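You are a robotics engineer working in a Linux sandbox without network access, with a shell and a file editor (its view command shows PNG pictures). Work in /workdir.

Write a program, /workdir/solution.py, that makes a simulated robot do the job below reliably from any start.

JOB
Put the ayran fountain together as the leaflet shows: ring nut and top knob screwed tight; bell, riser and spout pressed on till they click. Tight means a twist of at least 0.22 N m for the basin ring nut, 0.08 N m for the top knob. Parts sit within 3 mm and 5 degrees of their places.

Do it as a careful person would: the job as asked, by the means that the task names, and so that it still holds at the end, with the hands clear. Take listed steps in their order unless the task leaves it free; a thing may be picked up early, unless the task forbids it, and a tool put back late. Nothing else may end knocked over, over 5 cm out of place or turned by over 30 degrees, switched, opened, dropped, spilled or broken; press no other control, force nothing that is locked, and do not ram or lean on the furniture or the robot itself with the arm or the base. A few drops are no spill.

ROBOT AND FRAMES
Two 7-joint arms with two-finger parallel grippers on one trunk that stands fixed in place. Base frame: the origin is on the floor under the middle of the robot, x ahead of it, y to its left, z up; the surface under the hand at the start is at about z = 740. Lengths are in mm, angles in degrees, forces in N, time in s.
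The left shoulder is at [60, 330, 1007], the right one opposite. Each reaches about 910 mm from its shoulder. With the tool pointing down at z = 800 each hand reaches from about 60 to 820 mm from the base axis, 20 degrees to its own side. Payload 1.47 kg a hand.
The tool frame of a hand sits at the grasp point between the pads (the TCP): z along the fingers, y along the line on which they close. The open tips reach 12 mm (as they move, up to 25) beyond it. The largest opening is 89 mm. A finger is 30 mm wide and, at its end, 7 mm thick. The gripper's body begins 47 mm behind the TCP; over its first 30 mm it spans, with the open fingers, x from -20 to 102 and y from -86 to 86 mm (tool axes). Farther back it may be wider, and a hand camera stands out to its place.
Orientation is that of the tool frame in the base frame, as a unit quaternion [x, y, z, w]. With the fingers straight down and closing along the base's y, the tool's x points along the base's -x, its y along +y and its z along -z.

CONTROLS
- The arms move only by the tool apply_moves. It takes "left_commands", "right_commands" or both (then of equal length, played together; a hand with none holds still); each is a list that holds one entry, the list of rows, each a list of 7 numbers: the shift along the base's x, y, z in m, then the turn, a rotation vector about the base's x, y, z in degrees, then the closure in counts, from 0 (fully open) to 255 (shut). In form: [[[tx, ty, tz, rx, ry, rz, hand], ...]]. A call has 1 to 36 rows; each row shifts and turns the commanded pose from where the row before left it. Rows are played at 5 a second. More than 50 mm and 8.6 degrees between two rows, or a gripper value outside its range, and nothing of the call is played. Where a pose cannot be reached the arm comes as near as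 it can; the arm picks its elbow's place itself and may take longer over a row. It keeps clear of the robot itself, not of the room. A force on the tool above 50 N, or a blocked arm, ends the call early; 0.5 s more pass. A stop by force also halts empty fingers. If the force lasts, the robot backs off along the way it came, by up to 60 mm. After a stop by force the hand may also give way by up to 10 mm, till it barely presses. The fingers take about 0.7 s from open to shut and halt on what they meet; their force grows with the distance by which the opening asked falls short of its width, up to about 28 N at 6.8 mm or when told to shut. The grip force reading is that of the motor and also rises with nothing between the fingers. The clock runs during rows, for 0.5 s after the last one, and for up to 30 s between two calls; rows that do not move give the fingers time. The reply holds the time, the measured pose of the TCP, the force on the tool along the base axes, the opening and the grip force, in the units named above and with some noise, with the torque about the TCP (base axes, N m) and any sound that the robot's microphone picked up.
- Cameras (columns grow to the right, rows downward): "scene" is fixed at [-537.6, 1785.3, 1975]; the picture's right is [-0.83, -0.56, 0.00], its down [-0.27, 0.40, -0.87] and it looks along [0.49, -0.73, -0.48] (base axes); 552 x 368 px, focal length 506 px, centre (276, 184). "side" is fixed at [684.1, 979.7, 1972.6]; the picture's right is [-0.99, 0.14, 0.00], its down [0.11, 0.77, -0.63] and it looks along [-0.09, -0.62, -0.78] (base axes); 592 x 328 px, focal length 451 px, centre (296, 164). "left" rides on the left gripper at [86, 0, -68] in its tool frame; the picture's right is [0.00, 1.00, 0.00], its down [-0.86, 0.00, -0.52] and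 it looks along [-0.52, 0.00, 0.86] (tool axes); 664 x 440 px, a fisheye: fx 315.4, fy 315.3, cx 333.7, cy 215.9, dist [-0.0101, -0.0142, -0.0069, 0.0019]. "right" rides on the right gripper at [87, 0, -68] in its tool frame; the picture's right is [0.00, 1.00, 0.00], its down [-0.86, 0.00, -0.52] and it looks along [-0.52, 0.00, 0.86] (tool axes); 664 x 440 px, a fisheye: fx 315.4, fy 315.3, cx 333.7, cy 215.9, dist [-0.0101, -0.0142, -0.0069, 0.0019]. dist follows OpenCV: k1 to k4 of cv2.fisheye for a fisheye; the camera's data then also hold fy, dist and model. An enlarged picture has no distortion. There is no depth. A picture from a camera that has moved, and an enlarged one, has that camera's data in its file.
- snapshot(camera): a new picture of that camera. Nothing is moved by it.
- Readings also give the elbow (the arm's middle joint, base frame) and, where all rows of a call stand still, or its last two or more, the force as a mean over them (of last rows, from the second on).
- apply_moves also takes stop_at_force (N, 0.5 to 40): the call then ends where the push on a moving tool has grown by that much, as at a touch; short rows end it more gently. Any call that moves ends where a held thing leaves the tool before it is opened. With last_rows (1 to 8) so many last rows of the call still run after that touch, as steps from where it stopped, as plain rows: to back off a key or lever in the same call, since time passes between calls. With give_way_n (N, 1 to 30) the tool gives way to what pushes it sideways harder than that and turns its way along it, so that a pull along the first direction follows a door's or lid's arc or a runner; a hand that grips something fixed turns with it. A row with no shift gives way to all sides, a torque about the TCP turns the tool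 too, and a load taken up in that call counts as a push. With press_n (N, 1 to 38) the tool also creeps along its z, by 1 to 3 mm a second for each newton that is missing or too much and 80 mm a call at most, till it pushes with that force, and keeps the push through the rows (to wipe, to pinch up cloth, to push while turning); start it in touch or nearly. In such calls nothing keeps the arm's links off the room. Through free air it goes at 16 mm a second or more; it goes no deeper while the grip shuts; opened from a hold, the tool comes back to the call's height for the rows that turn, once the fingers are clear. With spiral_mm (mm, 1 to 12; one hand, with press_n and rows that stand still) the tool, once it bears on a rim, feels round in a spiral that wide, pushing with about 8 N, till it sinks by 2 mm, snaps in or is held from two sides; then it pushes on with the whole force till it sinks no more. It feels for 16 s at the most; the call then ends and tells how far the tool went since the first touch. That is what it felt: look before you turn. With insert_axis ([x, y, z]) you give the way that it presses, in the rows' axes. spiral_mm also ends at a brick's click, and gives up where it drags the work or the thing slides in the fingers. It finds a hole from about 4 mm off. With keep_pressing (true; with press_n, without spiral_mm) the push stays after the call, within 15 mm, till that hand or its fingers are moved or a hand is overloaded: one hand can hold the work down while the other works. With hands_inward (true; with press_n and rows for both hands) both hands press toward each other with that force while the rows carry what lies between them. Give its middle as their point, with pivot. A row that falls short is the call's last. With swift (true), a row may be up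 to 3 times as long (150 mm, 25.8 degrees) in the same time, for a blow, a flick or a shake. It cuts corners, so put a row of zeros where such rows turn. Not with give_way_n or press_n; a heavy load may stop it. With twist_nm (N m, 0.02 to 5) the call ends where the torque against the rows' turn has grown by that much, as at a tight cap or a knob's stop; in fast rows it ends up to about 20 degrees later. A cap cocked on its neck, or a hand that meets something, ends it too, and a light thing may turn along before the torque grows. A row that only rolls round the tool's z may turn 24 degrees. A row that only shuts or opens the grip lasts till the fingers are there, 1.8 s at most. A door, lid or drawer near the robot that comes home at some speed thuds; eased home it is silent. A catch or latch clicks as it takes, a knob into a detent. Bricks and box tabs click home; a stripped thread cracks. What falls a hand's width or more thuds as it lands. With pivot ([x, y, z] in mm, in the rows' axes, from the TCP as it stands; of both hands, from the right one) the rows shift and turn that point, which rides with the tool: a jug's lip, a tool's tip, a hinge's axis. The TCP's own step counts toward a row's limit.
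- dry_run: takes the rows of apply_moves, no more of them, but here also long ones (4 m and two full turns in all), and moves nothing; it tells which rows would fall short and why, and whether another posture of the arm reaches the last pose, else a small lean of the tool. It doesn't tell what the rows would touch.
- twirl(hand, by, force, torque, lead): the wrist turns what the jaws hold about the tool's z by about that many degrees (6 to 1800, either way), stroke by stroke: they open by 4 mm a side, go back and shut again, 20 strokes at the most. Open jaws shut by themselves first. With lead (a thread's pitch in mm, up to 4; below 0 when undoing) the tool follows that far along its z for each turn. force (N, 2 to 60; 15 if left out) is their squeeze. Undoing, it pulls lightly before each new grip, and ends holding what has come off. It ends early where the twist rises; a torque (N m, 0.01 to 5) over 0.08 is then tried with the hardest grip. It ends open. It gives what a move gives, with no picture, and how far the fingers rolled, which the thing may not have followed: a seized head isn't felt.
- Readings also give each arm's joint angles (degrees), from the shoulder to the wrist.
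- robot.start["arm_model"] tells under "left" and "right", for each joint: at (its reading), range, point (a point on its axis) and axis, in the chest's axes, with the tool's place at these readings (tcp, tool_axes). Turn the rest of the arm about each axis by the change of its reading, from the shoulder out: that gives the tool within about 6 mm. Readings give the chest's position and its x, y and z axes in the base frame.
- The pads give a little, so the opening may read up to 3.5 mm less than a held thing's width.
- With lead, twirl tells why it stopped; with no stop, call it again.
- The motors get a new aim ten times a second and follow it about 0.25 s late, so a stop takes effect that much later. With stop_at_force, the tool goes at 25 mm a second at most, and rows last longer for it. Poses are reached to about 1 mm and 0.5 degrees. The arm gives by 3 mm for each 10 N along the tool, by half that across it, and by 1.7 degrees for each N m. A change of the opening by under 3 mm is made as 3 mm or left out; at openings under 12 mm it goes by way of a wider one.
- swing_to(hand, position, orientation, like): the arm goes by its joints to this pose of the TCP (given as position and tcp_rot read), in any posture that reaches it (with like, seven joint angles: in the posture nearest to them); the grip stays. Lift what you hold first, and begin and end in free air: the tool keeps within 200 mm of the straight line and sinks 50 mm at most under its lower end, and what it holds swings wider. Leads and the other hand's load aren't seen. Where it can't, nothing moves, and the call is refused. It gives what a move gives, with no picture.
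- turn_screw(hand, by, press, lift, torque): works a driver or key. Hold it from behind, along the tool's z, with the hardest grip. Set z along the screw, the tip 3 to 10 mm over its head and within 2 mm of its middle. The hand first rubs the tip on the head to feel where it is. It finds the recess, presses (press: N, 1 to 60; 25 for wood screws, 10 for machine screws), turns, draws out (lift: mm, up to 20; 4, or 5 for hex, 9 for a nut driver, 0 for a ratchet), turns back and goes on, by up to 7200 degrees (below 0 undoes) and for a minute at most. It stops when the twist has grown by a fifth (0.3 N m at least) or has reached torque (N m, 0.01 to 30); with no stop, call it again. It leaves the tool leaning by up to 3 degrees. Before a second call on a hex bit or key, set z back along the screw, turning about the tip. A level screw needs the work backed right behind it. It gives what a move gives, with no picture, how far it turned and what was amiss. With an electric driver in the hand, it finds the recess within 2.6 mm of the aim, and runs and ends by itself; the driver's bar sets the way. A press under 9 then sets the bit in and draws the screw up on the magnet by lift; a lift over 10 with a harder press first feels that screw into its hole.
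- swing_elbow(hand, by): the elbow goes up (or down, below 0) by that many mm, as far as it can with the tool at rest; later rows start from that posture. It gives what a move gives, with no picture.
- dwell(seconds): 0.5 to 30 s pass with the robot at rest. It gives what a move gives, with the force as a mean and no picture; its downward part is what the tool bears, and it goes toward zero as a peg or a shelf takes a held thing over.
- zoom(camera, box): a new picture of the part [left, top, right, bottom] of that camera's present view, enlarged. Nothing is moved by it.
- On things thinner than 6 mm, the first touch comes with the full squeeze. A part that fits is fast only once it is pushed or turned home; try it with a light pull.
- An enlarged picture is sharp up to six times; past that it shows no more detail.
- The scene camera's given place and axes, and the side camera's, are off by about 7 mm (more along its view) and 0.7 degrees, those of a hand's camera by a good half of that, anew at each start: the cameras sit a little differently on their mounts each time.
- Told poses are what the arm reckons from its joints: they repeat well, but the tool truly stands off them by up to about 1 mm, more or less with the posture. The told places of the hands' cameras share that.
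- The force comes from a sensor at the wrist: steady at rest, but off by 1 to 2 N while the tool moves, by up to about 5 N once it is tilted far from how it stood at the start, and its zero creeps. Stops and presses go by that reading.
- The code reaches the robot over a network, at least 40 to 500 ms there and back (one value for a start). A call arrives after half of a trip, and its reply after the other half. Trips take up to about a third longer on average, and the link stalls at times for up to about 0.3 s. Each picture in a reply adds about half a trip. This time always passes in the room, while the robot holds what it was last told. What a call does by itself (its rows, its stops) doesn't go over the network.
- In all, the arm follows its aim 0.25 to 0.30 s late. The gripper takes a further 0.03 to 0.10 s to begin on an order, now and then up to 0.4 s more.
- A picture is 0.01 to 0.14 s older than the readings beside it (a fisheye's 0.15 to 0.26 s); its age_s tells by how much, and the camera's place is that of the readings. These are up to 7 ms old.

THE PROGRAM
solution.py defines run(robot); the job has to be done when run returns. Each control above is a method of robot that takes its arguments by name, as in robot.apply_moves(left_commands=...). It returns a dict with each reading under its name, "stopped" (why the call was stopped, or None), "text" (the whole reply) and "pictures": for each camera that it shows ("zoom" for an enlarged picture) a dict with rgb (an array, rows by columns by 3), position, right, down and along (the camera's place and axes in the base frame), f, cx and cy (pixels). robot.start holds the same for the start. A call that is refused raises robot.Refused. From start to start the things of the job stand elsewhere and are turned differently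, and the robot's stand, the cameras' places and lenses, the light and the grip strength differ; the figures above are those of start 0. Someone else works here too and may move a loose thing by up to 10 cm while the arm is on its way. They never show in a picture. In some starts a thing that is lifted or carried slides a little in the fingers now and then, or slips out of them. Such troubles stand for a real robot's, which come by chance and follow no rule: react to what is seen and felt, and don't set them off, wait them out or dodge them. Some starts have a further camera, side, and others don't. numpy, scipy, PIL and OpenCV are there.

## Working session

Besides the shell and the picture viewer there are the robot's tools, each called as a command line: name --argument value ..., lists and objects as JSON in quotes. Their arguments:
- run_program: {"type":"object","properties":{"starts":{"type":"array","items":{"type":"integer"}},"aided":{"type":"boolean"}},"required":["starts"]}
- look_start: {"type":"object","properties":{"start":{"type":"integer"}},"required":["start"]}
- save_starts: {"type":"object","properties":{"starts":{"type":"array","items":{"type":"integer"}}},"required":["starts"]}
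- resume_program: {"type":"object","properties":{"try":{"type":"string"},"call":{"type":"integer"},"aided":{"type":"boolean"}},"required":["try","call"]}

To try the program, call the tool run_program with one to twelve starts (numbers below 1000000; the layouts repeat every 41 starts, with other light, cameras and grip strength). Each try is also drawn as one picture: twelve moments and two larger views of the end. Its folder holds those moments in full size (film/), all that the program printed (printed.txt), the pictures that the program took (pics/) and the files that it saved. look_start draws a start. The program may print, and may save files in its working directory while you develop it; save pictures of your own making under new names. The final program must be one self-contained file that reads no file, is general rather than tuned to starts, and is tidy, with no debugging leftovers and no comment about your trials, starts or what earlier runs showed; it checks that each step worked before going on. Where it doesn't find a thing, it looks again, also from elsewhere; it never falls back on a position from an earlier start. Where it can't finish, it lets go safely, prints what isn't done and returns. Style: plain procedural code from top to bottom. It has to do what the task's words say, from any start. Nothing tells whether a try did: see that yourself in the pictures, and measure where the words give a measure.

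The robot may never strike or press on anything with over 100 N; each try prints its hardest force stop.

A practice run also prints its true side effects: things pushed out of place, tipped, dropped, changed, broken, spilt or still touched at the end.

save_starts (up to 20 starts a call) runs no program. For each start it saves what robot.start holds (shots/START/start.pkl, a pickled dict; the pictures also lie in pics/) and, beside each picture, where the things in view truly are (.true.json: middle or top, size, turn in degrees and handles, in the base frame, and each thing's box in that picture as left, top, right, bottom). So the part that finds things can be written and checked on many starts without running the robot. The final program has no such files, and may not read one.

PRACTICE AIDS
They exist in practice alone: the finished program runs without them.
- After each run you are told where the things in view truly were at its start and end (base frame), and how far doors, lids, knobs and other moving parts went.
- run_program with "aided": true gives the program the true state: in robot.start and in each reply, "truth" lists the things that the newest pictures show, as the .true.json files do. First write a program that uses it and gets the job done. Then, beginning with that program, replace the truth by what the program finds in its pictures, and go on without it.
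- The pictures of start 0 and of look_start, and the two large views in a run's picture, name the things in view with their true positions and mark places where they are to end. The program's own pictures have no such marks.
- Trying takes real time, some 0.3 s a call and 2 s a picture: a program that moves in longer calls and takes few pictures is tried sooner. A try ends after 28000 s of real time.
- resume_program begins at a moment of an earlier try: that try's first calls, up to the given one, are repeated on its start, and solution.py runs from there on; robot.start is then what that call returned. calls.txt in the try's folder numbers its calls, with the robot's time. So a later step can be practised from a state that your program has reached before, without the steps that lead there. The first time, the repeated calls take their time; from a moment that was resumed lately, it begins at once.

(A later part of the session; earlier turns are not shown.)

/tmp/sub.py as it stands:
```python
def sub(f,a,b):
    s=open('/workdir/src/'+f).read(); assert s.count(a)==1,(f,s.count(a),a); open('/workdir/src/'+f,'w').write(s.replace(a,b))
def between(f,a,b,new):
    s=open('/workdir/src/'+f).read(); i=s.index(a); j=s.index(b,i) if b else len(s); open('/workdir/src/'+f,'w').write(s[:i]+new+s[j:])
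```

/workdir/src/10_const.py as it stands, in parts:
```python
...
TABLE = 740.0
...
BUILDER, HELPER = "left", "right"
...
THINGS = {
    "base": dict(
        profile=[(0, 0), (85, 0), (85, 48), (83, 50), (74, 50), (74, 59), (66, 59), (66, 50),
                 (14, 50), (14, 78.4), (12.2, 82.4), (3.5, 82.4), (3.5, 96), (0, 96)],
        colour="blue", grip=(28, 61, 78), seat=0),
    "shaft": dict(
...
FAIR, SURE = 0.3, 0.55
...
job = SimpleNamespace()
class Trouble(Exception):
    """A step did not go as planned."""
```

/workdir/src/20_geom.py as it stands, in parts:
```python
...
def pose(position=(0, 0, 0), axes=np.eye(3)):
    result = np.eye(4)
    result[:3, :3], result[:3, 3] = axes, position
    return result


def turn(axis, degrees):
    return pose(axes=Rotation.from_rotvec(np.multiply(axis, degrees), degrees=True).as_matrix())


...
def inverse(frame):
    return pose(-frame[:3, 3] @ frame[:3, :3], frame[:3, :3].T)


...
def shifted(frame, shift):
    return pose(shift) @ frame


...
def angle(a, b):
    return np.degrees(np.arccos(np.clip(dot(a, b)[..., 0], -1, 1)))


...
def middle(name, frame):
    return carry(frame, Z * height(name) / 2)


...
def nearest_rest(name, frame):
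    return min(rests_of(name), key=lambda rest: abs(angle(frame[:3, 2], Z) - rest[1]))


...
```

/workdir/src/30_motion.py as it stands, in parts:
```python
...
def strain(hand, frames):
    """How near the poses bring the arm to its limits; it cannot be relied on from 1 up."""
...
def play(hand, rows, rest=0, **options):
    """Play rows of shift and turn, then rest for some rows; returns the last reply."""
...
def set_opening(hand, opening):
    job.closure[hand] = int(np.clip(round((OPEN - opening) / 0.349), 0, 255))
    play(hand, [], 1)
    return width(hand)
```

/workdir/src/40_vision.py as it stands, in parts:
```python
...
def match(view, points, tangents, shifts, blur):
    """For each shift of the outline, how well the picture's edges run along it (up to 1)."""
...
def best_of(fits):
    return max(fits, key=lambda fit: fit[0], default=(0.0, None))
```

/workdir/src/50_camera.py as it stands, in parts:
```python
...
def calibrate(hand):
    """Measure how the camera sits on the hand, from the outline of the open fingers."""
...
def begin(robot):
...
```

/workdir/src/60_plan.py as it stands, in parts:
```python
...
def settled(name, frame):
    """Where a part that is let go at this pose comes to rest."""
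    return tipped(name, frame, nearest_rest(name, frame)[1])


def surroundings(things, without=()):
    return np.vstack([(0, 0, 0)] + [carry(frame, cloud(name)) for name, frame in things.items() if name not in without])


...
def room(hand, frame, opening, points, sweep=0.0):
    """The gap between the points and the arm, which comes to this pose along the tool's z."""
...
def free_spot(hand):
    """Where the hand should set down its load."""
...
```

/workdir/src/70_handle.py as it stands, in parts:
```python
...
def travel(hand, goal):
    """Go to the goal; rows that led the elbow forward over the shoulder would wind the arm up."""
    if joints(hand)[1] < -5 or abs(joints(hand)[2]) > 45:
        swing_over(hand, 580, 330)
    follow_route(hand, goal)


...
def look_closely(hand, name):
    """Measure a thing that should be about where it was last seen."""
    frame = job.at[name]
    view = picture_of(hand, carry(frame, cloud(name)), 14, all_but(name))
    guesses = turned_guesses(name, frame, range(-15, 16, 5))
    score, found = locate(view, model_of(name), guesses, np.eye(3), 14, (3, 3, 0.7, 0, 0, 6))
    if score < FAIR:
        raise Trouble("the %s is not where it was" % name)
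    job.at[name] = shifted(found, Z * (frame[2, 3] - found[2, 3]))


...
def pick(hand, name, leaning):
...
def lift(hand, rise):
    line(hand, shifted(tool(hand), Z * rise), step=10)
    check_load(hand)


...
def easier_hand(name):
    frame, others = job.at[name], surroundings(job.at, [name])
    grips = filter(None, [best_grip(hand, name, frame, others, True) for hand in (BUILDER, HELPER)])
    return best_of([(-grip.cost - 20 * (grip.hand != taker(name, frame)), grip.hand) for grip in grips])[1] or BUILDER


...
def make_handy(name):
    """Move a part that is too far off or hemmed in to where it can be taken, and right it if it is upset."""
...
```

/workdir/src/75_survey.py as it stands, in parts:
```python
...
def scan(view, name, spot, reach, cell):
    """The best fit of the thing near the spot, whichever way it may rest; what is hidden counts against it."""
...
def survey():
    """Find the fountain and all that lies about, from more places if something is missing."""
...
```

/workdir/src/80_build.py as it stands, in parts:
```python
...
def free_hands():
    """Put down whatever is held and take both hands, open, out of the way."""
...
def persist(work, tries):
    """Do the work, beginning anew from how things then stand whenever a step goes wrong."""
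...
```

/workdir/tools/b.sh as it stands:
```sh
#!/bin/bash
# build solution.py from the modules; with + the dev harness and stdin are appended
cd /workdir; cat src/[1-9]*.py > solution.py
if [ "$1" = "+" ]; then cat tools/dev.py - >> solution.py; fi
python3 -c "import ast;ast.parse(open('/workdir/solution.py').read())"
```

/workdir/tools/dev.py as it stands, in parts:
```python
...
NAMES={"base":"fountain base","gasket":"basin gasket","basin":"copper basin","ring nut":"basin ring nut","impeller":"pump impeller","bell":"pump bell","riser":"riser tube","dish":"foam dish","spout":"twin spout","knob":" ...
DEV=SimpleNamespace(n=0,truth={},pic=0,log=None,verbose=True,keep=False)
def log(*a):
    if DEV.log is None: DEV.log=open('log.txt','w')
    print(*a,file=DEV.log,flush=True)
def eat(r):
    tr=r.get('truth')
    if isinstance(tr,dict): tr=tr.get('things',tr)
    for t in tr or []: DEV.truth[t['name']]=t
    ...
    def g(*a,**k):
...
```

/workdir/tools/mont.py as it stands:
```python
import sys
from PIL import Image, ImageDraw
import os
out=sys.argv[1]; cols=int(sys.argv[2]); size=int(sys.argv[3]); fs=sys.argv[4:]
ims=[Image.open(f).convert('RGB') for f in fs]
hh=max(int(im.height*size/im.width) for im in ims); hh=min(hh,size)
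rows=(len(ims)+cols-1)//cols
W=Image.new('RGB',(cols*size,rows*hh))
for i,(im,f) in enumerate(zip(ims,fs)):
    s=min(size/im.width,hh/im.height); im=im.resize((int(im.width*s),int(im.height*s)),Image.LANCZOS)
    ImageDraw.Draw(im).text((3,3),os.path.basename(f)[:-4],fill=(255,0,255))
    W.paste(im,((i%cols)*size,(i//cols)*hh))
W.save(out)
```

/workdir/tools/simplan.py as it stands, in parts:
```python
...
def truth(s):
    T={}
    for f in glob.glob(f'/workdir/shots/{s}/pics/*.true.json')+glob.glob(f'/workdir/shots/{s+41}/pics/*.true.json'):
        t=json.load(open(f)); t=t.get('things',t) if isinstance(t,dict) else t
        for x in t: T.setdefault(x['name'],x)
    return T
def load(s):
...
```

```bash
cd /workdir; python3 - <<'E'
exec(open('/tmp/sub.py').read())
sub('70_handle.py','''    if score < FAIR:
        raise Trouble("the %s is not where it was" % name)
    job.at[name] = shifted''','''    if score < SURE and "rests" in THINGS[name]:
        score, found = best_of([(score, found), scan(view, name, np.r_[middle(name, frame)[:2], TABLE], 14, 1)])
    if score < FAIR or nearest_rest(name, found) != nearest_rest(name, frame):
        raise Trouble("the %s is not as it was" % name)
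    job.at[name] = shifted''')
E
for d in runs/0*; do f=$d/log.txt; [ -f $f ] || continue; grep -n "leaves\|left the\|slipped" $f | grep -v "^[0-9]*:!!" | head -5 | while IFS=: read n rest; do echo "== $d"; awk -v n=$n 'NR<=n && /^>> (pick|hand_over)/{p=NR} {L[NR]=$0} END{print L[p]; for(i=p;i<=n;i++) if(L[i]~/^[0-9]+ t/) A[++k]=L[i]; for(i=(k>3?k-3:1);i<=k;i++) print A[i]}' $f | sed -E 's/ F \[.*\] w / w /; s/ J \[.*\| / | /' | cut -c1-190; done; done
```

```text
== runs/013_start17

11 t22 apply l  4 [372.1, 208.6, 792.1] w 72.0 g 0.1 |  
12 t24 apply l {'stop_at_force': 6} 7 [372.1, 208.4, 763.7] w 72.0 g 0.0 |  
13 t25 apply l  1 [372.2, 208.3, 764.0] w 48.9 g 9.5 |  
14 t26 apply l  7 [372.1, 208.2, 794.8] w 48.9 g 0.0 | stopped in row 4 (left hand): the held thing left the tool; the commanded pose is now the measured one ['stopped in row 4 (left hand): 
== runs/014_start17

11 t22 apply l  4 [372.2, 208.8, 791.8] w 72.0 g 0.1 |  
12 t24 apply l {'stop_at_force': 6} 7 [372.5, 207.9, 764.5] w 72.0 g 0.1 |  
13 t25 apply l  1 [372.5, 207.9, 764.9] w 48.9 g 9.8 |  
14 t26 apply l  1 [372.2, 208.1, 763.9] w 50.0 g 3.1 | stopped in row 1 (left hand): the held thing left the tool; the commanded pose is now the measured one ['stopped in row 1 (left hand): 
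== runs/037_start42
>> pick left gasket False call 68
75 t165 apply l  1 [553.6, 424.2, 824.6] w 72.0 g 0.0 | 
76 t167 apply l  4 [551.9, 425.0, 792.7] w 72.0 g 0.0 | 
77 t169 apply l {'stop_at_force': 6} 7 [552.2, 424.1, 764.2] w 72.0 g 0.0 | 
78 t172 apply l  1 [552.3, 424.8, 764.5] w 50.9 g 0.0 | stopped in row 1 (left hand): the held thing left the tool
== runs/037_start46
>> pick left gasket False call 220
224 t447 apply l  1 [613.6, -38.8, 824.5] w 72.0 g 0.0 | 
225 t449 apply l  4 [613.2, -37.6, 792.8] w 72.0 g 0.1 | 
226 t451 apply l {'stop_at_force': 6} 7 [613.6, -37.1, 764.3] w 72.0 g 0.1 | 
227 t453 apply l  1 [613.5, -37.6, 764.4] w 49.3 g 2.0 | stopped in row 1 (left hand): the held thing left the tool
== runs/037_start46
>> pick left gasket False call 292
297 t579 apply l  4 [613.5, -37.4, 792.8] w 72.0 g 0.1 | 
298 t581 apply l {'stop_at_force': 6} 7 [613.4, -37.4, 764.1] w 72.0 g 0.1 | 
299 t582 apply l  1 [613.4, -37.6, 765.0] w 47.7 g 17.2 | 
300 t583 apply l  3 [613.6, -37.7, 764.3] w 49.3 g 0.2 | stopped in row 1 (left hand): the held thing left the tool
== runs/037_start46
>> pick left gasket False call 327
333 t643 apply l  1 [614.4, -38.9, 823.9] w 72.3 g 0.1 | 
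334 t644 apply l  4 [614.5, -38.0, 792.3] w 72.3 g 0.0 | 
335 t646 apply l {'stop_at_force': 6} 7 [614.8, -38.4, 764.6] w 72.3 g 0.2 | 
336 t648 apply l  1 [614.6, -38.1, 764.5] w 49.3 g 2.5 | stopped in row 1 (left hand): the held thing left the tool
== runs/037_start46
>> pick left gasket False call 399
405 t772 apply l  1 [614.7, -39.2, 824.7] w 72.0 g 0.0 | 
406 t773 apply l  4 [614.2, -37.4, 791.9] w 72.0 g 0.1 | 
407 t775 apply l {'stop_at_force': 6} 7 [614.1, -37.5, 764.3] w 72.0 g 0.1 | 
408 t777 apply l  1 [614.1, -37.4, 764.7] w 49.3 g 1.8 | stopped in row 1 (left hand): the held thing left the tool
== runs/037_start46
>> pick left gasket False call 436
440 t836 apply l  1 [615.1, -38.5, 824.7] w 71.5 g 0.1 | 
441 t837 apply l  4 [614.5, -37.2, 791.6] w 71.5 g 0.0 | 
442 t839 apply l {'stop_at_force': 6} 7 [614.3, -38.2, 765.0] w 72.0 g 0.0 | 
443 t841 apply l  1 [614.3, -38.6, 765.3] w 49.3 g 1.3 | stopped in row 1 (left hand): the held thing left the tool
== runs/037_start65
>> pick right dish True call 49
56 t101 apply r {'stop_at_force': 6} 7 [736.7, -240.6, 775.5] w 44.9 g 0.2 | 
57 t102 apply r  1 [736.8, -240.6, 775.7] w 24.7 g 28.7 | 
58 t104 apply r  3 [736.8, -240.6, 775.7] w 24.7 g 27.8 | 
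59 t105 apply r  6 [737.3, -240.7, 820.5] w 0.0 g 22.3 | stopped in row 6 (right hand): the held thing left the tool
== runs/041_start115
>> pick left gasket False call 84
92 t179 apply l  4 [493.0, 293.4, 791.8] w 72.8 g 0.1 | 
93 t182 apply l {'stop_at_force': 6} 7 [494.9, 294.5, 764.9] w 72.8 g 0.1 | 
94 t183 apply l  1 [494.7, 294.4, 765.2] w 46.4 g 0.0 | 
95 t185 apply l  3 [493.8, 293.9, 764.4] w 50.8 g 0.0 | stopped in row 3 (left hand): the held thing left the tool
== runs/041_start57
>> pick left dish False call 232
238 t640 apply l {'stop_at_force': 6} 7 [399.9, -88.2, 775.9] w 45.2 g 0.2 | 
239 t641 apply l  1 [399.9, -88.2, 776.0] w 24.9 g 27.8 | 
240 t643 apply l  3 [399.9, -88.2, 776.0] w 24.9 g 27.9 | 
241 t645 apply l  6 [400.2, -88.2, 821.0] w 0.0 g 21.6 | stopped in row 6 (left hand): the held thing left the tool
== runs/041_start57
>> pick left dish False call 264
272 t711 apply l  1 [402.2, -88.1, 775.7] w 24.9 g 28.0 | 
273 t712 apply l  3 [402.3, -88.1, 775.7] w 24.9 g 28.0 | 
274 t714 apply l  6 [402.2, -87.8, 820.7] w 24.9 g 27.7 | 
275 t716 apply l  18 [427.4, -61.3, 880.4] w 0.0 g 22.1 | stopped in row 6 (left hand): the held thing left the tool
== runs/041_start78
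>> pick left gasket True call 33
38 t67 apply l  4 [813.6, 32.2, 793.2] w 72.2 g 0.0 | 
39 t69 apply l {'stop_at_force': 6} 7 [827.4, 29.1, 768.5] w 72.2 g 0.0 | 
40 t70 apply l  1 [827.1, 29.0, 769.1] w 48.5 g 10.3 | 
41 t71 apply l  3 [828.0, 29.3, 769.0] w 50.0 g 2.5 | stopped in row 2 (left hand): the held thing left the tool
== runs/041_start78
>> pick right dish True call 87
97 t192 apply r  1 [718.7, -279.8, 773.7] w 24.4 g 27.4 | 
98 t193 apply r  3 [718.6, -279.8, 773.7] w 24.4 g 28.4 | 
99 t195 apply r  6 [718.6, -279.4, 818.7] w 24.4 g 28.3 | 
100 t198 apply r  35 [688.5, -231.9, 899.5] w 0.0 g 21.4 | heard: thud / stopped in row 8 (right hand): the held thing left the tool
== runs/041_start78
>> pick left knob True call 148
157 t309 apply l {'stop_at_force': 6} 7 [682.9, 115.7, 773.3] w 48.5 g 0.1 | 
158 t311 apply l  1 [682.9, 115.7, 773.1] w 28.1 g 28.0 | 
159 t312 apply l  3 [682.9, 115.7, 773.1] w 28.1 g 27.7 | 
160 t314 apply l  6 [684.1, 115.2, 817.2] w 0.0 g 22.5 | stopped in row 5 (left hand): the held thing left the tool
== runs/041_start78
>> hand_over spout call 391
392 t924 apply r  25 [412.1, -176.7, 862.1] w 0.0 g 23.3 | heard: thud / stopped in row 6 (right hand): the held thing left the tool
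== runs/041_start84
>> pick left ring nut False call 220
227 t422 apply l  1 [402.8, 438.7, 766.7] w 42.8 g 27.7 | head pan, tilt: [2.9, 49.9]
228 t423 apply l  3 [402.8, 438.7, 766.7] w 42.8 g 27.7 | head pan, tilt: [2.9, 49.9]
229 t425 apply l  6 [402.3, 438.6, 812.1] w 42.8 g 27.7 | head pan, tilt: [2.9, 49.9]
230 t429 apply l  27 [485.7, 295.9, 939.5] w 0.0 g 22.4 | head pan, tilt: [2.9, 49.9] / heard: thud / stopped in row 13 (left hand): the held thing left the tool
== runs/041_start84
>> pick left knob False call 474
481 t1091 apply l  1 [455.7, 21.4, 767.7] w 22.9 g 28.5 | head pan, tilt: [2.9, 49.9]
482 t1092 apply l  3 [455.7, 21.4, 767.7] w 22.9 g 28.1 | head pan, tilt: [2.9, 49.9]
483 t1094 apply l  6 [455.9, 21.6, 812.3] w 22.9 g 27.8 | head pan, tilt: [2.9, 49.9]
484 t1096 apply l  16 [461.6, 24.2, 904.3] w 0.0 g 22.1 | head pan, tilt: [2.9, 49.9] / heard: thud / stopped in row 6 (left hand): the held thing left the tool
== runs/041_start85
>> pick left ring nut True call 33
43 t84 apply l  36 [411.7, -92.9, 844.0] w 42.9 g 28.0 | 
44 t86 apply l  4 [411.8, -91.9, 810.3] w 42.9 g 27.5 | 
46 t88 apply l  1 [412.2, -92.4, 801.1] w 42.9 g 28.1 | 
47 t89 apply l {'stop_at_force': 3} 12 [411.5, -92.7, 787.1] w 3.5 g 3.3 | stopped in row 5 (left hand): the held thing left the tool
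== runs/041_start85
>> pick left impeller False call 166
173 t485 apply l  1 [403.0, 238.3, 775.3] w 16.8 g 28.1 | 
174 t486 apply l  3 [402.9, 238.3, 775.3] w 16.8 g 27.9 | 
175 t488 apply l  6 [402.8, 238.3, 820.3] w 16.8 g 28.0 | 
176 t491 apply l  12 [403.0, 237.8, 1070.4] w 0.0 g 22.5 | heard: thud / stopped in row 12 (left hand): the held thing left the tool
```

```bash
cd /workdir; cat > /tmp/testA.py <<'E'
def run(robot):
    try: testA(robot)
    except TimeUp: print('DEV TIME CAP')
def truths(names):
    for cam in('scene','left','right'):
        eat(job.robot.snapshot(camera=cam)); DEV.n+=1
    for n in names:
        t=DEV.truth[NAMES[n]]; log('TRUE',n,t['centre'],'tilt',t['tilt'],t['foot_top_z'], 'believed', (middle(n,job.at[n]).round(0),round(angle(job.at[n][:3,2],Z))) if n in job.at else None)
def testA(robot):
    DEV.cap=1100
    rng=np.random.default_rng(int(robot.start['pictures']['left']['rgb'].sum()))
    begin(robot)
    for hand in (BUILDER, HELPER): calibrate(hand)
    free_hands(); survey(); job.site=job.at['base']
    names=['ring nut','impeller','bell','spout','knob']
    for n in names:
        try:
            hand=easier_hand(n); pick(hand,n,True); lift(hand,45)
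            spot=free_spot(hand); goal=shifted(spot,Z*rng.uniform(70,160))@inverse(job.held[hand].hold)
            for _ in range(50):
                a=rng.uniform(0,6.28); c=pose(goal[:3,3]); g=c@turn(np.array([np.cos(a),np.sin(a),0]),rng.uniform(30,60))@inverse(c)@goal
                if strain(hand,g)<0.8 and angle(g[:3,2],-Z)<62 and room(hand,g,60,surroundings(job.at))>15: goal=g; break
            travel(hand,goal); load=job.held.pop(hand); set_opening(hand,70); play(hand,[],4); job.at[n]=settled(n,spot)
        except (Trouble, robot.Refused) as e: log('staging',e); job.held.clear()
    def fix():
        free_hands(); survey(); truths(names)
        for n in names:
            if n not in job.at: log('MISSING',n)
            else: make_handy(n)
    persist(fix,3)
    free_hands(); truths(names)
E
tools/b.sh + < /tmp/testA.py
```

```text
(no output)
```

run_program --starts '[0,1,5,8,12,17]' --aided true

```text
start 0: the program ran to its end; ended at 459 s after 197 calls; force stops 0; side effects: af spout on the floor; picture: runs/047_start0/film.png
truly, at the start (base frame, mm): fountain base middle [687.0, 117.0, 788.0], turned 91.0 degrees; basin gasket middle [430.0, -79.0, 744.0], turned -171.0 degrees; copper basin middle [588.0, 370.0, 770.0], turned -16.0 degrees; pump impeller middle [331.0, 254.0, 749.0], turned -152.0 degrees; foam dish middle [613.0, -281.0, 756.0], turned 1.0 degrees; basin ring nut middle [446.0, 58.0, 748.0], turned 100.0 degrees; pump bell middle [564.0, -170.0, 770.0], turned -60.0 degrees; riser tube middle [579.0, -55.0, 753.0], turned 21.0 degrees; twin spout middle [830.0, -232.0, 754.0], turned 92.0 degrees; top knob middle [538.0, -386.0, 751.0], turned 99.0 degrees; tube stand middle [655.0, -125.0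, 751.0], turned -90.0 degrees
truly, at the end (base frame, mm): fountain base middle [687.0, 117.0, 788.0], turned 91.0 degrees; basin gasket middle [430.0, -79.0, 744.0], turned -171.0 degrees; copper basin middle [588.0, 370.0, 770.0], turned -16.0 degrees; pump impeller middle [298.0, 134.0, 749.0], turned 154.0 degrees; foam dish middle [613.0, -281.0, 756.0], turned 1.0 degrees; basin ring nut middle [373.0, 154.0, 748.0], turned 106.0 degrees; pump bell middle [492.0, 22.0, 770.0], turned -49.0 degrees; riser tube middle [579.0, -55.0, 753.0], turned 21.0 degrees; twin spout middle [-9.0, -890.0, 14.0], turned -35.0 degrees; top knob middle [307.0, -175.0, 752.0], turned 150.0 degrees

start 1: the program ran to its end; ended at 431 s after 189 calls; force stops 0; side effects: none; picture: runs/047_start1/film.png
truly, at the start (base frame, mm): fountain base middle [641.0, 148.0, 788.0], turned -84.0 degrees; basin gasket middle [552.0, 425.0, 744.0], turned 168.0 degrees; copper basin middle [762.0, 383.0, 770.0], turned -2.0 degrees; pump impeller middle [622.0, 579.0, 749.0], turned 89.0 degrees; foam dish middle [566.0, -243.0, 756.0], turned 81.0 degrees; basin ring nut middle [515.0, 506.0, 748.0], turned 55.0 degrees; pump bell middle [505.0, 344.0, 770.0], turned 92.0 degrees; riser tube middle [511.0, -63.0, 753.0], turned 174.0 degrees; twin spout middle [437.0, 100.0, 754.0], turned -117.0 degrees; top knob middle [829.0, -178.0, 751.0], turned -32.0 degrees; tube stand middle [705.0, -25.0, 751.0], turned -90.0 degrees
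truly, at the end (base frame, mm): fountain base middle [641.0, 148.0, 788.0], turned -84.0 degrees; basin gasket middle [552.0, 425.0, 744.0], turned 168.0 degrees; copper basin middle [762.0, 383.0, 770.0], turned -2.0 degrees; pump impeller middle [706.0, 558.0, 749.0], turned -42.0 degrees; foam dish middle [566.0, -243.0, 756.0], turned 81.0 degrees; basin ring nut middle [515.0, 506.0, 748.0], turned 55.0 degrees; pump bell middle [505.0, 344.0, 770.0], turned 92.0 degrees; riser tube middle [511.0, -63.0, 753.0], turned 174.0 degrees; twin spout middle [570.0, 24.0, 754.0], turned 179.0 degrees; top knob middle [821.0, -113.0, 752.0], turned -161.0 degrees
Starting over: no room to take the ring nut
Starting over: no room to take the ring nut
Starting over: no room to take the ring nut

start 5: the program crashed; ended at 362 s after 157 calls; force stops 0; side effects: af bell is still touched; picture: runs/047_start5/film.png
truly, at the start (base frame, mm): fountain base middle [470.0, -50.0, 788.0], turned -175.0 degrees; basin gasket middle [614.0, -38.0, 744.0], turned 77.0 degrees; copper basin middle [673.0, 214.0, 770.0], turned -108.0 degrees; pump impeller middle [496.0, 146.0, 749.0], turned 30.0 degrees; foam dish middle [605.0, -355.0, 756.0], turned 90.0 degrees; basin ring nut middle [335.0, 292.0, 748.0], turned -76.0 degrees; pump bell middle [786.0, -25.0, 770.0], turned 97.0 degrees; riser tube middle [769.0, -107.0, 753.0], turned -86.0 degrees; twin spout middle [434.0, -243.0, 754.0], turned -81.0 degrees; top knob middle [749.0, -175.0, 751.0], turned 172.0 degrees; tube stand middle [655.0, -175.0, 751.0], turned -90.0 degrees
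truly, at the end (base frame, mm): fountain base middle [470.0, -50.0, 788.0], turned -175.0 degrees; basin gasket middle [614.0, -38.0, 744.0], turned 77.0 degrees; copper basin middle [673.0, 215.0, 770.0], turned -109.0 degrees; pump impeller middle [513.0, 258.0, 749.0], turned 94.0 degrees; foam dish middle [605.0, -355.0, 756.0], turned 90.0 degrees; basin ring nut middle [416.0, 326.0, 748.0], turned -83.0 degrees; pump bell middle [346.0, -200.0, 905.0], turned -168.0 degrees; riser tube middle [769.0, -107.0, 753.0], turned -86.0 degrees; twin spout middle [466.0, -172.0, 754.0], turned 18.0 degrees; top knob middle [459.0, -241.0, 752.0], turned -94.0 degrees; tube stand middle [655.0, -175.0, 751.0], turned -90.0 degrees
Starting over: the left arm did not get there (None)
Starting over: the left arm did not get there (None)
Starting over: the left arm did not get there (None)
Traceback (most recent call last):
  File "solution.py", line 1708, in run
    try: testA(robot)
         ~~~~~^^^^^^^
  File "solution.py", line 1737, in testA
    free_hands(); truths(names)
    ~~~~~~~~~~^^
  File "solution.py", line 1682, in g
    try: r=f(*a,**k)
           ~^^^^^^^^
  File "solution.py", line 1576, in free_hands
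    set_down(hand)
    ~~~~~~~~^^^^^^
  File "solution.py", line 1682, in g
    try: r=f(*a,**k)
           ~^^^^^^^^
  File "solution.py", line 1096, in set_down
    travel(hand, shifted(spot, 40 * Z) @ inverse(load.hold))
    ~~~~~~^^^^^^^^^^^^^^^^^^^^^^^^^^^^^^^^^^^^^^^^^^^^^^^^^^
  File "solution.py", line 986, in travel
    follow_route(hand, goal)
    ~~~~~~~~~~~~^^^^^^^^^^^^
  File "solution.py", line 966, in follow_route
    raise Trouble("the %s arm did not get there (%s)" % (hand, reply["stopped"]))
<run_path>.Trouble: the left arm did not get there (None)

start 8: the program ran to its end; ended at 388 s after 190 calls; force stops 0; side effects: none; picture: runs/047_start8/film.png
truly, at the start (base frame, mm): fountain base middle [364.0, -18.0, 788.0], turned 91.0 degrees; basin gasket middle [531.0, -2.0, 744.0], turned 31.0 degrees; copper basin middle [646.0, 324.0, 770.0], turned -101.0 degrees; pump impeller middle [472.0, 292.0, 749.0], turned -177.0 degrees; foam dish middle [763.0, -284.0, 756.0], turned -92.0 degrees; basin ring nut middle [757.0, 104.0, 748.0], turned 87.0 degrees; pump bell middle [755.0, -53.0, 770.0], turned 95.0 degrees; riser tube middle [648.0, 0.0, 753.0], turned -62.0 degrees; twin spout middle [621.0, -367.0, 754.0], turned 148.0 degrees; top knob middle [589.0, -237.0, 751.0], turned 61.0 degrees; tube stand middle [655.0, -125.0, 751.0], turned -90.0 degrees
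truly, at the end (base frame, mm):

start 12: the program ran to its end; ended at 442 s after 220 calls; force stops 0; side effects: none; picture: runs/047_start12/film.png
truly, at the start (base frame, mm): fountain base middle [659.0, 79.0, 788.0], turned -90.0 degrees; basin gasket middle [485.0, 226.0, 744.0], turned -46.0 degrees; copper basin middle [703.0, 367.0, 770.0], turned 0.0 degrees; pump impeller middle [440.0, 437.0, 749.0], turned -113.0 degrees; foam dish middle [739.0, -225.0, 756.0], turned 175.0 degrees; basin ring nut middle [447.0, 371.0, 748.0], turned -172.0 degrees; pump bell middle [804.0, -67.0, 770.0], turned 23.0 degrees; riser tube middle [365.0, -174.0, 753.0], turned -163.0 degrees; twin spout middle [471.0, 78.0, 754.0], turned -61.0 degrees; top knob middle [541.0, -53.0, 751.0], turned 149.0 degrees; tube stand middle [705.0, -75.0, 751.0], turned -90.0 degrees
truly, at the end (base frame, mm): fountain base middle [659.0, 79.0, 788.0], turned -90.0 degrees; basin gasket middle [485.0, 226.0, 744.0], turned -46.0 degrees; copper basin middle [703.0, 367.0, 770.0], turned 0.0 degrees; pump impeller middle [526.0, 505.0, 749.0], turned -128.0 degrees; foam dish middle [739.0, -225.0, 756.0], turned 175.0 degrees; basin ring nut middle [347.0, 325.0, 748.0], turned 48.0 degrees; pump bell middle [467.0, -123.0, 770.0], turned 144.0 degrees; riser tube middle [365.0, -174.0, 753.0], turned -163.0 degrees; twin spout middle [401.0, 122.0, 754.0], turned -37.0 degrees; top knob middle [544.0, -248.0, 752.0], turned -123.0 degrees
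Starting over: the ring nut is not as it was
Starting over: the ring nut is not as it was

start 17: the program ran to its end; ended at 368 s after 199 calls; force stops 0; side effects: none; picture: runs/047_start17/film.png
truly, at the start (base frame, mm): fountain base middle [586.0, 87.0, 788.0], turned 4.0 degrees; basin gasket middle [370.0, 210.0, 744.0], turned 40.0 degrees; copper basin middle [705.0, 463.0, 770.0], turned 84.0 degrees; pump impeller middle [672.0, 218.0, 749.0], turned 66.0 degrees; foam dish middle [726.0, -220.0, 756.0], turned -28.0 degrees; basin ring nut middle [376.0, 350.0, 748.0], turned 160.0 degrees; pump bell middle [553.0, -66.0, 770.0], turned -89.0 degrees; riser tube middle [559.0, -167.0, 753.0], turned -62.0 degrees; twin spout middle [447.0, -119.0, 754.0], turned -63.0 degrees; top knob middle [428.0, 121.0, 751.0], turned -144.0 degrees; tube stand middle [655.0, -75.0, 751.0], turned -90.0 degrees
truly, at the end (base frame, mm): fountain base middle [586.0, 87.0, 788.0], turned 4.0 degrees; basin gasket middle [370.0, 210.0, 744.0], turned 40.0 degrees; copper basin middle [705.0, 463.0, 770.0], turned 84.0 degrees; pump impeller middle [731.0, 288.0, 749.0], turned -151.0 degrees; foam dish middle [726.0, -220.0, 756.0], turned -28.0 degrees; basin ring nut middle [376.0, 350.0, 748.0], turned 160.0 degrees; pump bell middle [465.0, 82.0, 770.0], turned 10.0 degrees; riser tube middle [559.0, -167.0, 753.0], turned -62.0 degrees; twin spout middle [477.0, -300.0, 754.0], turned -14.0 degrees; top knob middle [346.0, 0.0, 752.0], turned 16.0 degrees
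Starting over: no room to take the ring nut
Starting over: no room to take the ring nut
Starting over: no room to take the ring nut
```

```bash
cd /workdir; for s in 1 17 12; do echo "=== $s"; grep -E "CMP|TRUE|^>>|^!!|staging|MISSING|look_closely" runs/047_start$s/log.txt | cut -c1-170 | head -48; done
```

```text
=== 1
>> free_hands call 2
>> survey call 7
CMP leaflet [903. 155. 740.] yaw 4.1 None
CMP base err [ 0.2 -1.2  0. ]  yaw 0 true -84.0
CMP basin err [-0.8 -0.9 -0.3]  yaw 0 true -2.0
CMP dish err [-0.7 -1.1 -0.4]  yaw -0 true 81.0
CMP gasket err [-0.9 -2.2 -0.1]  yaw -0 true 168.0
CMP impeller err [-1.4 -3.2 -0.1]  yaw 89 true 89.0
CMP spout err [ 0.1 -0.9 -0.2] lies yaw 153 true -117.0
CMP knob err [-1.7 -1.6  0.2] lies yaw -32 true -32.0
CMP ring nut err [  278.1 -1038.5    12.8] lies yaw -131 true 55.0
CMP stand err [-0.8 -1.7 -0.2]  yaw 90 true -90.0
CMP bell err [ 426.2 -942.6   -3.5] lies yaw -123 true 92.0
CMP riser err [ 0.2 -0.9  0.2] lies yaw 113 true 174.0
>> pick right ring nut True call 36
41 FIT look_closely ['ring nut'] 0.12 at [ 797.2 -511.4  760.7] moved [-1.1 15.1 -0.1] [ 0.  -0.  15.3]
!! pick Trouble no room to take the ring nut
staging no room to take the ring nut
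>> pick left impeller True call 41
47 FIT look_closely ['impeller'] 0.81 at [622.3 578.6 739.4] moved [ 1.7  2.8 -0.5] [-0.  -0.   0.2]
>> pick left bell True call 56
!! pick Trouble no room to take the bell
staging no room to take the bell
>> pick right spout True call 56
62 FIT look_closely ['spout'] 0.89 at [453.2  91.1 753.3] moved [ 0.2  0.3 -0.5] [-0.  -0.  -0.1]
>> pick right knob True call 72
77 FIT look_closely ['knob'] 0.03 at [ 814.3 -185.8  751.3] moved [ -1.1 -13.6   0.1] [ -0.   -0.  -15.2]
!! pick Trouble the knob is not as it was
staging the knob is not as it was
>> free_hands call 77
>> survey call 81
CMP leaflet [904. 156. 740.] yaw 4.0 ([997.0, 164.0, 873.0], -86.0)
CMP base err [ 0.5 -1.6  0. ]  yaw 0 true -84.0
CMP basin err [-0.4 -0.9 -0.3]  yaw 0 true -2.0
CMP dish err [-0.8 -1.6 -0.3]  yaw 0 true 81.0
CMP gasket err [-0.6 -2.3 -0.1]  yaw -0 true 168.0
CMP impeller err [-1.7 -3.2 -0.1]  yaw 48 true -42.0
CMP spout err [-0.5 -1.8  0. ] lies yaw 88 true 179.0
CMP knob err [-1.1 -2.  -0.8] lies yaw -72 true -161.0
CMP ring nut err [  409.7 -1150.1    12.8] lies yaw 49 true 55.0
CMP stand err [-0.6 -2.  -0.5]  yaw -0 true -90.0
CMP bell err [-0.2 -0.9  0.3]  yaw -0 true 92.0
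CMP riser err [-0.3 -1.1  0.1] lies yaw 113 true 174.0
TRUE ring nut [515.0, 506.0, 748.0] tilt 0 [740.0, 756.0] believed (array([ 925., -644.,  761.]), 90)
TRUE impeller [706.0, 558.0, 749.0] tilt 0 [740.0, 758.0] believed (array([704., 555., 749.]), 0)
TRUE bell [505.0, 344.0, 770.0] tilt 0 [740.0, 801.0] believed (array([505., 343., 770.]), 0)
TRUE spout [570.0, 24.0, 754.0] tilt 90 [733.0, 775.0] believed (array([570.,  22., 754.]), 90)
TRUE knob [821.0, -113.0, 752.0] tilt 90 [737.0, 766.0] believed (array([ 820., -115.,  751.]), 90)
=== 17
>> free_hands call 2
>> survey call 6
CMP leaflet [776.  97. 740.] yaw 7.8 ([872.0, 110.0, 873.0], -83.0)
CMP base err [1.3 1.8 0. ]  yaw 0 true 4.0
CMP basin err [ 2.6 -0.5 -1.3]  yaw 0 true 84.0
CMP dish err [1.6 0.9 0.4]  yaw -0 true -28.0
CMP gasket err [ 2.  -0.5 -0.1]  yaw -0 true 40.0
CMP impeller err [ 1.9 -1.4 -0.1]  yaw 65 true 66.0
CMP spout err [ 1.2  0.7 -0.1] lies yaw -152 true -63.0
CMP knob err [1.  1.8 0.3] lies yaw -144 true -144.0
CMP ring nut err [  566.7 -1044.6    12.8] lies yaw -135 true 160.0
CMP stand err [1.7 1.4 0. ]  yaw 90 true -90.0
CMP bell err [1.3 1.2 0.6]  yaw 0 true -89.0
CMP riser err [1.8 1.4 0.2] lies yaw -124 true -62.0
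>> pick left ring nut True call 34
!! pick Trouble no room to take the ring nut
staging no room to take the ring nut
>> pick left impeller True call 34
37 FIT look_closely ['impeller'] 0.81 at [671.6 217.7 739.7] moved [-2.3  1.1 -0.2] [ 0.  -0.   0.2]
>> pick left bell True call 46
49 FIT look_closely ['bell'] 0.76 at [553.2 -66.4 740.3] moved [-1.1 -1.6  0.2] [-0. -0.  0.]
>> pick right spout True call 58
64 FIT look_closely ['spout'] 0.92 at [ 463.2 -110.9  754.1] moved [-0.8 -1.1  0.1] [ 6.2  3.2 -1.6]
>> pick right knob True call 73
78 FIT look_closely ['knob'] 0.78 at [439.3 130.2 751.3] moved [-1.  -0.8 -0. ] [ 0.  -0.  -0.3]
>> free_hands call 87
>> survey call 91
CMP leaflet [779.  98. 740.] yaw 9.0 ([872.0, 110.0, 873.0], -83.0)
CMP base err [0.8 1.9 0. ]  yaw 0 true 4.0
CMP basin err [ 2.6  0.1 -1.3]  yaw 0 true 84.0
CMP dish err [ 1.2  1.1 -0.4]  yaw -0 true -28.0
CMP gasket err [ 1.5 -0.9 -0.1]  yaw -0 true 40.0
CMP impeller err [ 1.2 -0.9 -0.1] lies yaw 74 true -151.0
CMP spout err [-0.1  2.9  0.2] lies yaw -118 true -14.0
CMP knob err [ 0.5  1.8 -0.7] lies yaw 121 true 16.0
CMP ring nut err [  524.9 -1002.1    12.8] lies yaw 45 true 160.0
CMP stand err [1.2 1.6 0.1]  yaw 90 true -90.0
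CMP bell err [ 1.   1.9 -0.3] lies yaw -14 true 10.0
CMP riser err [1.3 1.7 0.1] lies yaw -124 true -62.0
TRUE ring nut [376.0, 350.0, 748.0] tilt 0 [740.0, 756.0] believed (array([ 901., -652.,  761.]), 90)
TRUE impeller [731.0, 288.0, 749.0] tilt 180 [740.0, 758.0] believed (array([732., 287., 749.]), 180)
TRUE bell [465.0, 82.0, 770.0] tilt 130 [725.0, 814.0] believed (array([466.,  84., 770.]), 130)
TRUE spout [477.0, -300.0, 754.0] tilt 135 [727.0, 782.0] believed (array([ 477., -297.,  754.]), 135)
TRUE knob [346.0, 0.0, 752.0] tilt 90 [740.0, 763.0] believed (array([347.,   2., 751.]), 90)
>> relocate left ring nut True call 123
>> pick left ring nut True call 123
!! pick Trouble no room to take the ring nut
>> free_hands call 123
=== 12
>> free_hands call 2
>> survey call 7
CMP leaflet [904. 201. 740.] yaw 0.5 None
CMP base err [0.1 0.8 0. ]  yaw 0 true -90.0
CMP basin err [2.6 1.3 0. ]  yaw -0 true 0.0
CMP dish err [ 1.1  1.9 -0.4]  yaw -0 true 175.0
CMP gasket err [0.4 0.6 0.3]  yaw -0 true -46.0
CMP impeller err [ 1.8  1.8 -0.1]  yaw 67 true -113.0
CMP spout err [-0.4  0.5 -0.1] lies yaw -151 true -61.0
CMP knob err [0.6 1.1 0.3] lies yaw 150 true 149.0
CMP ring nut err [ 1.7  1.2 -0.1]  yaw 0 true -172.0
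CMP stand err [ 1.3  1.4 -0.3]  yaw 0 true -90.0
CMP bell err [1.1 1.5 0.8]  yaw -0 true 23.0
CMP riser err [ 1.6  0.4 -0.2] lies yaw 116 true -163.0
>> pick left ring nut True call 36
39 FIT look_closely ['ring nut'] 0.69 at [446.5 369.9 740.7] moved [-2.2 -2.3  0.8] [-0. -0.  0.]
>> pick left impeller True call 48
51 FIT look_closely ['impeller'] 0.78 at [439.  436.7 739.8] moved [-2.8 -2.  -0.1] [ 0.  -0.  -0.2]
>> pick right bell True call 60
66 FIT look_closely ['bell'] 0.85 at [804.7 -67.8 739.6] moved [-0.5 -2.3 -0.7] [-0. -0. -0.]
>> pick right spout True call 75
80 FIT look_closely ['spout'] 0.04 at [485.   78.6 754. ] moved [-1.3 -8.7  0.1] [ 5.8  4.  10.4]
!! pick Trouble the spout is not as it was
staging the spout is not as it was
>> pick right knob True call 80
83 FIT look_closely ['knob'] 0.79 at [552.7 -61.5 751. ] moved [-1.1 -2.7 -0.2] [-0.  -0.  -1.3]
>> free_hands call 92
>> survey call 96
CMP leaflet [910. 203. 740.] yaw 0.6 ([1003.0, 199.0, 873.0], -89.0)
CMP base err [-0.7  0.5  0. ]  yaw 0 true -90.0
CMP basin err [ 2.8 -0.5  0.2]  yaw 0 true 0.0
CMP dish err [ 0.8  1.6 -0.5]  yaw -0 true 175.0
CMP gasket err [0.3 0.5 0.3]  yaw -0 true -46.0
CMP impeller err [ 3.6  0.7 -0.1]  yaw 51 true -128.0
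CMP spout err [-1.3 -0.7 -0.1] lies yaw -126 true -37.0
CMP knob err [-0.3  1.  -0.8] lies yaw 147 true -123.0
CMP ring nut err [-143.2   94.9   12.8] lies yaw 46 true 48.0
CMP stand err [ 0.5  1.1 -0.4]  yaw 0 true -90.0
CMP bell err [0.8 0.3 0.1]  yaw -0 true 114.0
CMP riser err [ 1.2 -0.7 -0.1] lies yaw 116 true -163.0
TRUE ring nut [347.0, 325.0, 748.0] tilt 180 [740.0, 756.0] believed (array([204., 420., 761.]), 90)
TRUE impeller [526.0, 505.0, 749.0] tilt 0 [740.0, 758.0] believed (array([530., 506., 749.]), 0)
TRUE bell [523.0, -207.0, 770.0] tilt 0 [740.0, 801.0] believed (array([ 524., -207.,  770.]), 0)
TRUE spout [401.0, 122.0, 754.0] tilt 90 [730.0, 779.0] believed (array([400., 121., 754.]), 90)
TRUE knob [544.0, -248.0, 752.0] tilt 90 [735.0, 768.0] believed (array([ 544., -247.,  751.]), 90)
>> relocate left ring nut False call 125
>> pick left ring nut False call 125
128 FIT look_closely ['ring nut'] 0.05 at [204.4 426.7 761.1] moved [ 6.1 12.5  0.3] [  0.   -0.  -15.5]
```

```bash
cd /workdir; for s in 0 1 5 8 12 17; do grep -E "FIT scan \['(ring nut|bell)" runs/047_start$s/log.txt | awk -v s=$s '{print s,$0}' | python3 -c "
import sys,re
last={}
for l in sys.stdin:
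    m=re.match(r'(\d+) (\d+) FIT scan (\[.*?\]) ([\d.-]+) at \[(.*?)\]',l)
    k=(m[1],m[2],m[3])
    if k not in last or float(m[4])>last[k][0]: last[k]=(float(m[4]),m[5])
for k,v in last.items():
    if v[0]>0.33 and float(v[1].split()[2])>745: print(*k,*v)
"; done; ls runs/047_start1/o_01[0-9]*.jpg | wc -l
```

```text
0 115 ['bell'] 0.72  250.  -156.2  800.7
0 119 ['ring nut'] 0.34  743.  -637.   760.8
1 19 ['bell'] 0.5  439.5 -510.3  766.5
1 23 ['ring nut'] 0.63  798.2 -526.5  760.8
1 24 ['bell'] 0.56  947.6 -572.9  766.5
1 93 ['bell'] 0.47  438.9 -515.   766.5
1 97 ['ring nut'] 0.63  919.5 -650.1  760.8
1 98 ['bell'] 0.54  912.1 -549.4  766.5
1 106 ['bell'] 0.37 520.9 447.4 789.3
1 128 ['bell'] 0.52  438.8 -511.1  766.5
1 132 ['ring nut'] 0.63  917.6 -649.3  760.8
1 133 ['bell'] 0.54  908.6 -549.1  766.5
1 142 ['bell'] 0.39 520.8 448.1 789.3
1 164 ['bell'] 0.51  671.7 -515.4  766.5
1 168 ['ring nut'] 0.64  983.1 -660.6  760.8
1 169 ['bell'] 0.53  897.7 -540.8  766.5
1 177 ['bell'] 0.37 519.7 448.3 789.3
5 111 ['ring nut'] 0.42  503.6 -117.1  760.8
5 113 ['bell'] 0.65 519.2  86.  766.2
12 25 ['ring nut'] 0.49  956.3 -664.   760.8
12 114 ['ring nut'] 0.51  961.7 -668.9  760.8
12 122 ['ring nut'] 0.57 198.3 414.1 760.8
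12 149 ['ring nut'] 0.5  943.1 -649.6  760.8
12 157 ['ring nut'] 0.59 210.4 424.2 760.8
12 184 ['ring nut'] 0.5  933.8 -662.9  760.8
17 24 ['ring nut'] 0.63  948.4 -689.   760.8
17 105 ['bell'] 0.78 443.3  89.5 789.3
17 109 ['ring nut'] 0.71  895.2 -657.7  760.8
17 140 ['bell'] 0.81 444.1  89.2 789.4
17 144 ['ring nut'] 0.63  940.4 -704.   760.8
17 175 ['bell'] 0.79 444.4  89.3 789.5
17 179 ['ring nut'] 0.58  907.6 -692.3  760.8
52
```

```bash
cd /workdir; cat > /tmp/bestov.py <<'E'
import sys,glob,pickle
for a in sys.argv[1:]:
    d,n=a.split(':'); best=max(glob.glob('/workdir/runs/%s/v_%03d_*.pkl'%(d,int(n))),key=lambda p:pickle.load(open(p,'rb'))['score'])
    print(best.replace('/v_','/o_').replace('.pkl','.jpg'))
E
python3 tools/mont.py /tmp/m.png 4 400 $(python3 /tmp/bestov.py 047_start1:19 047_start1:23 047_start1:24 047_start12:122 047_start17:109 047_start5:111 047_start1:106 047_start5:113)
```

```text
(no output)
```

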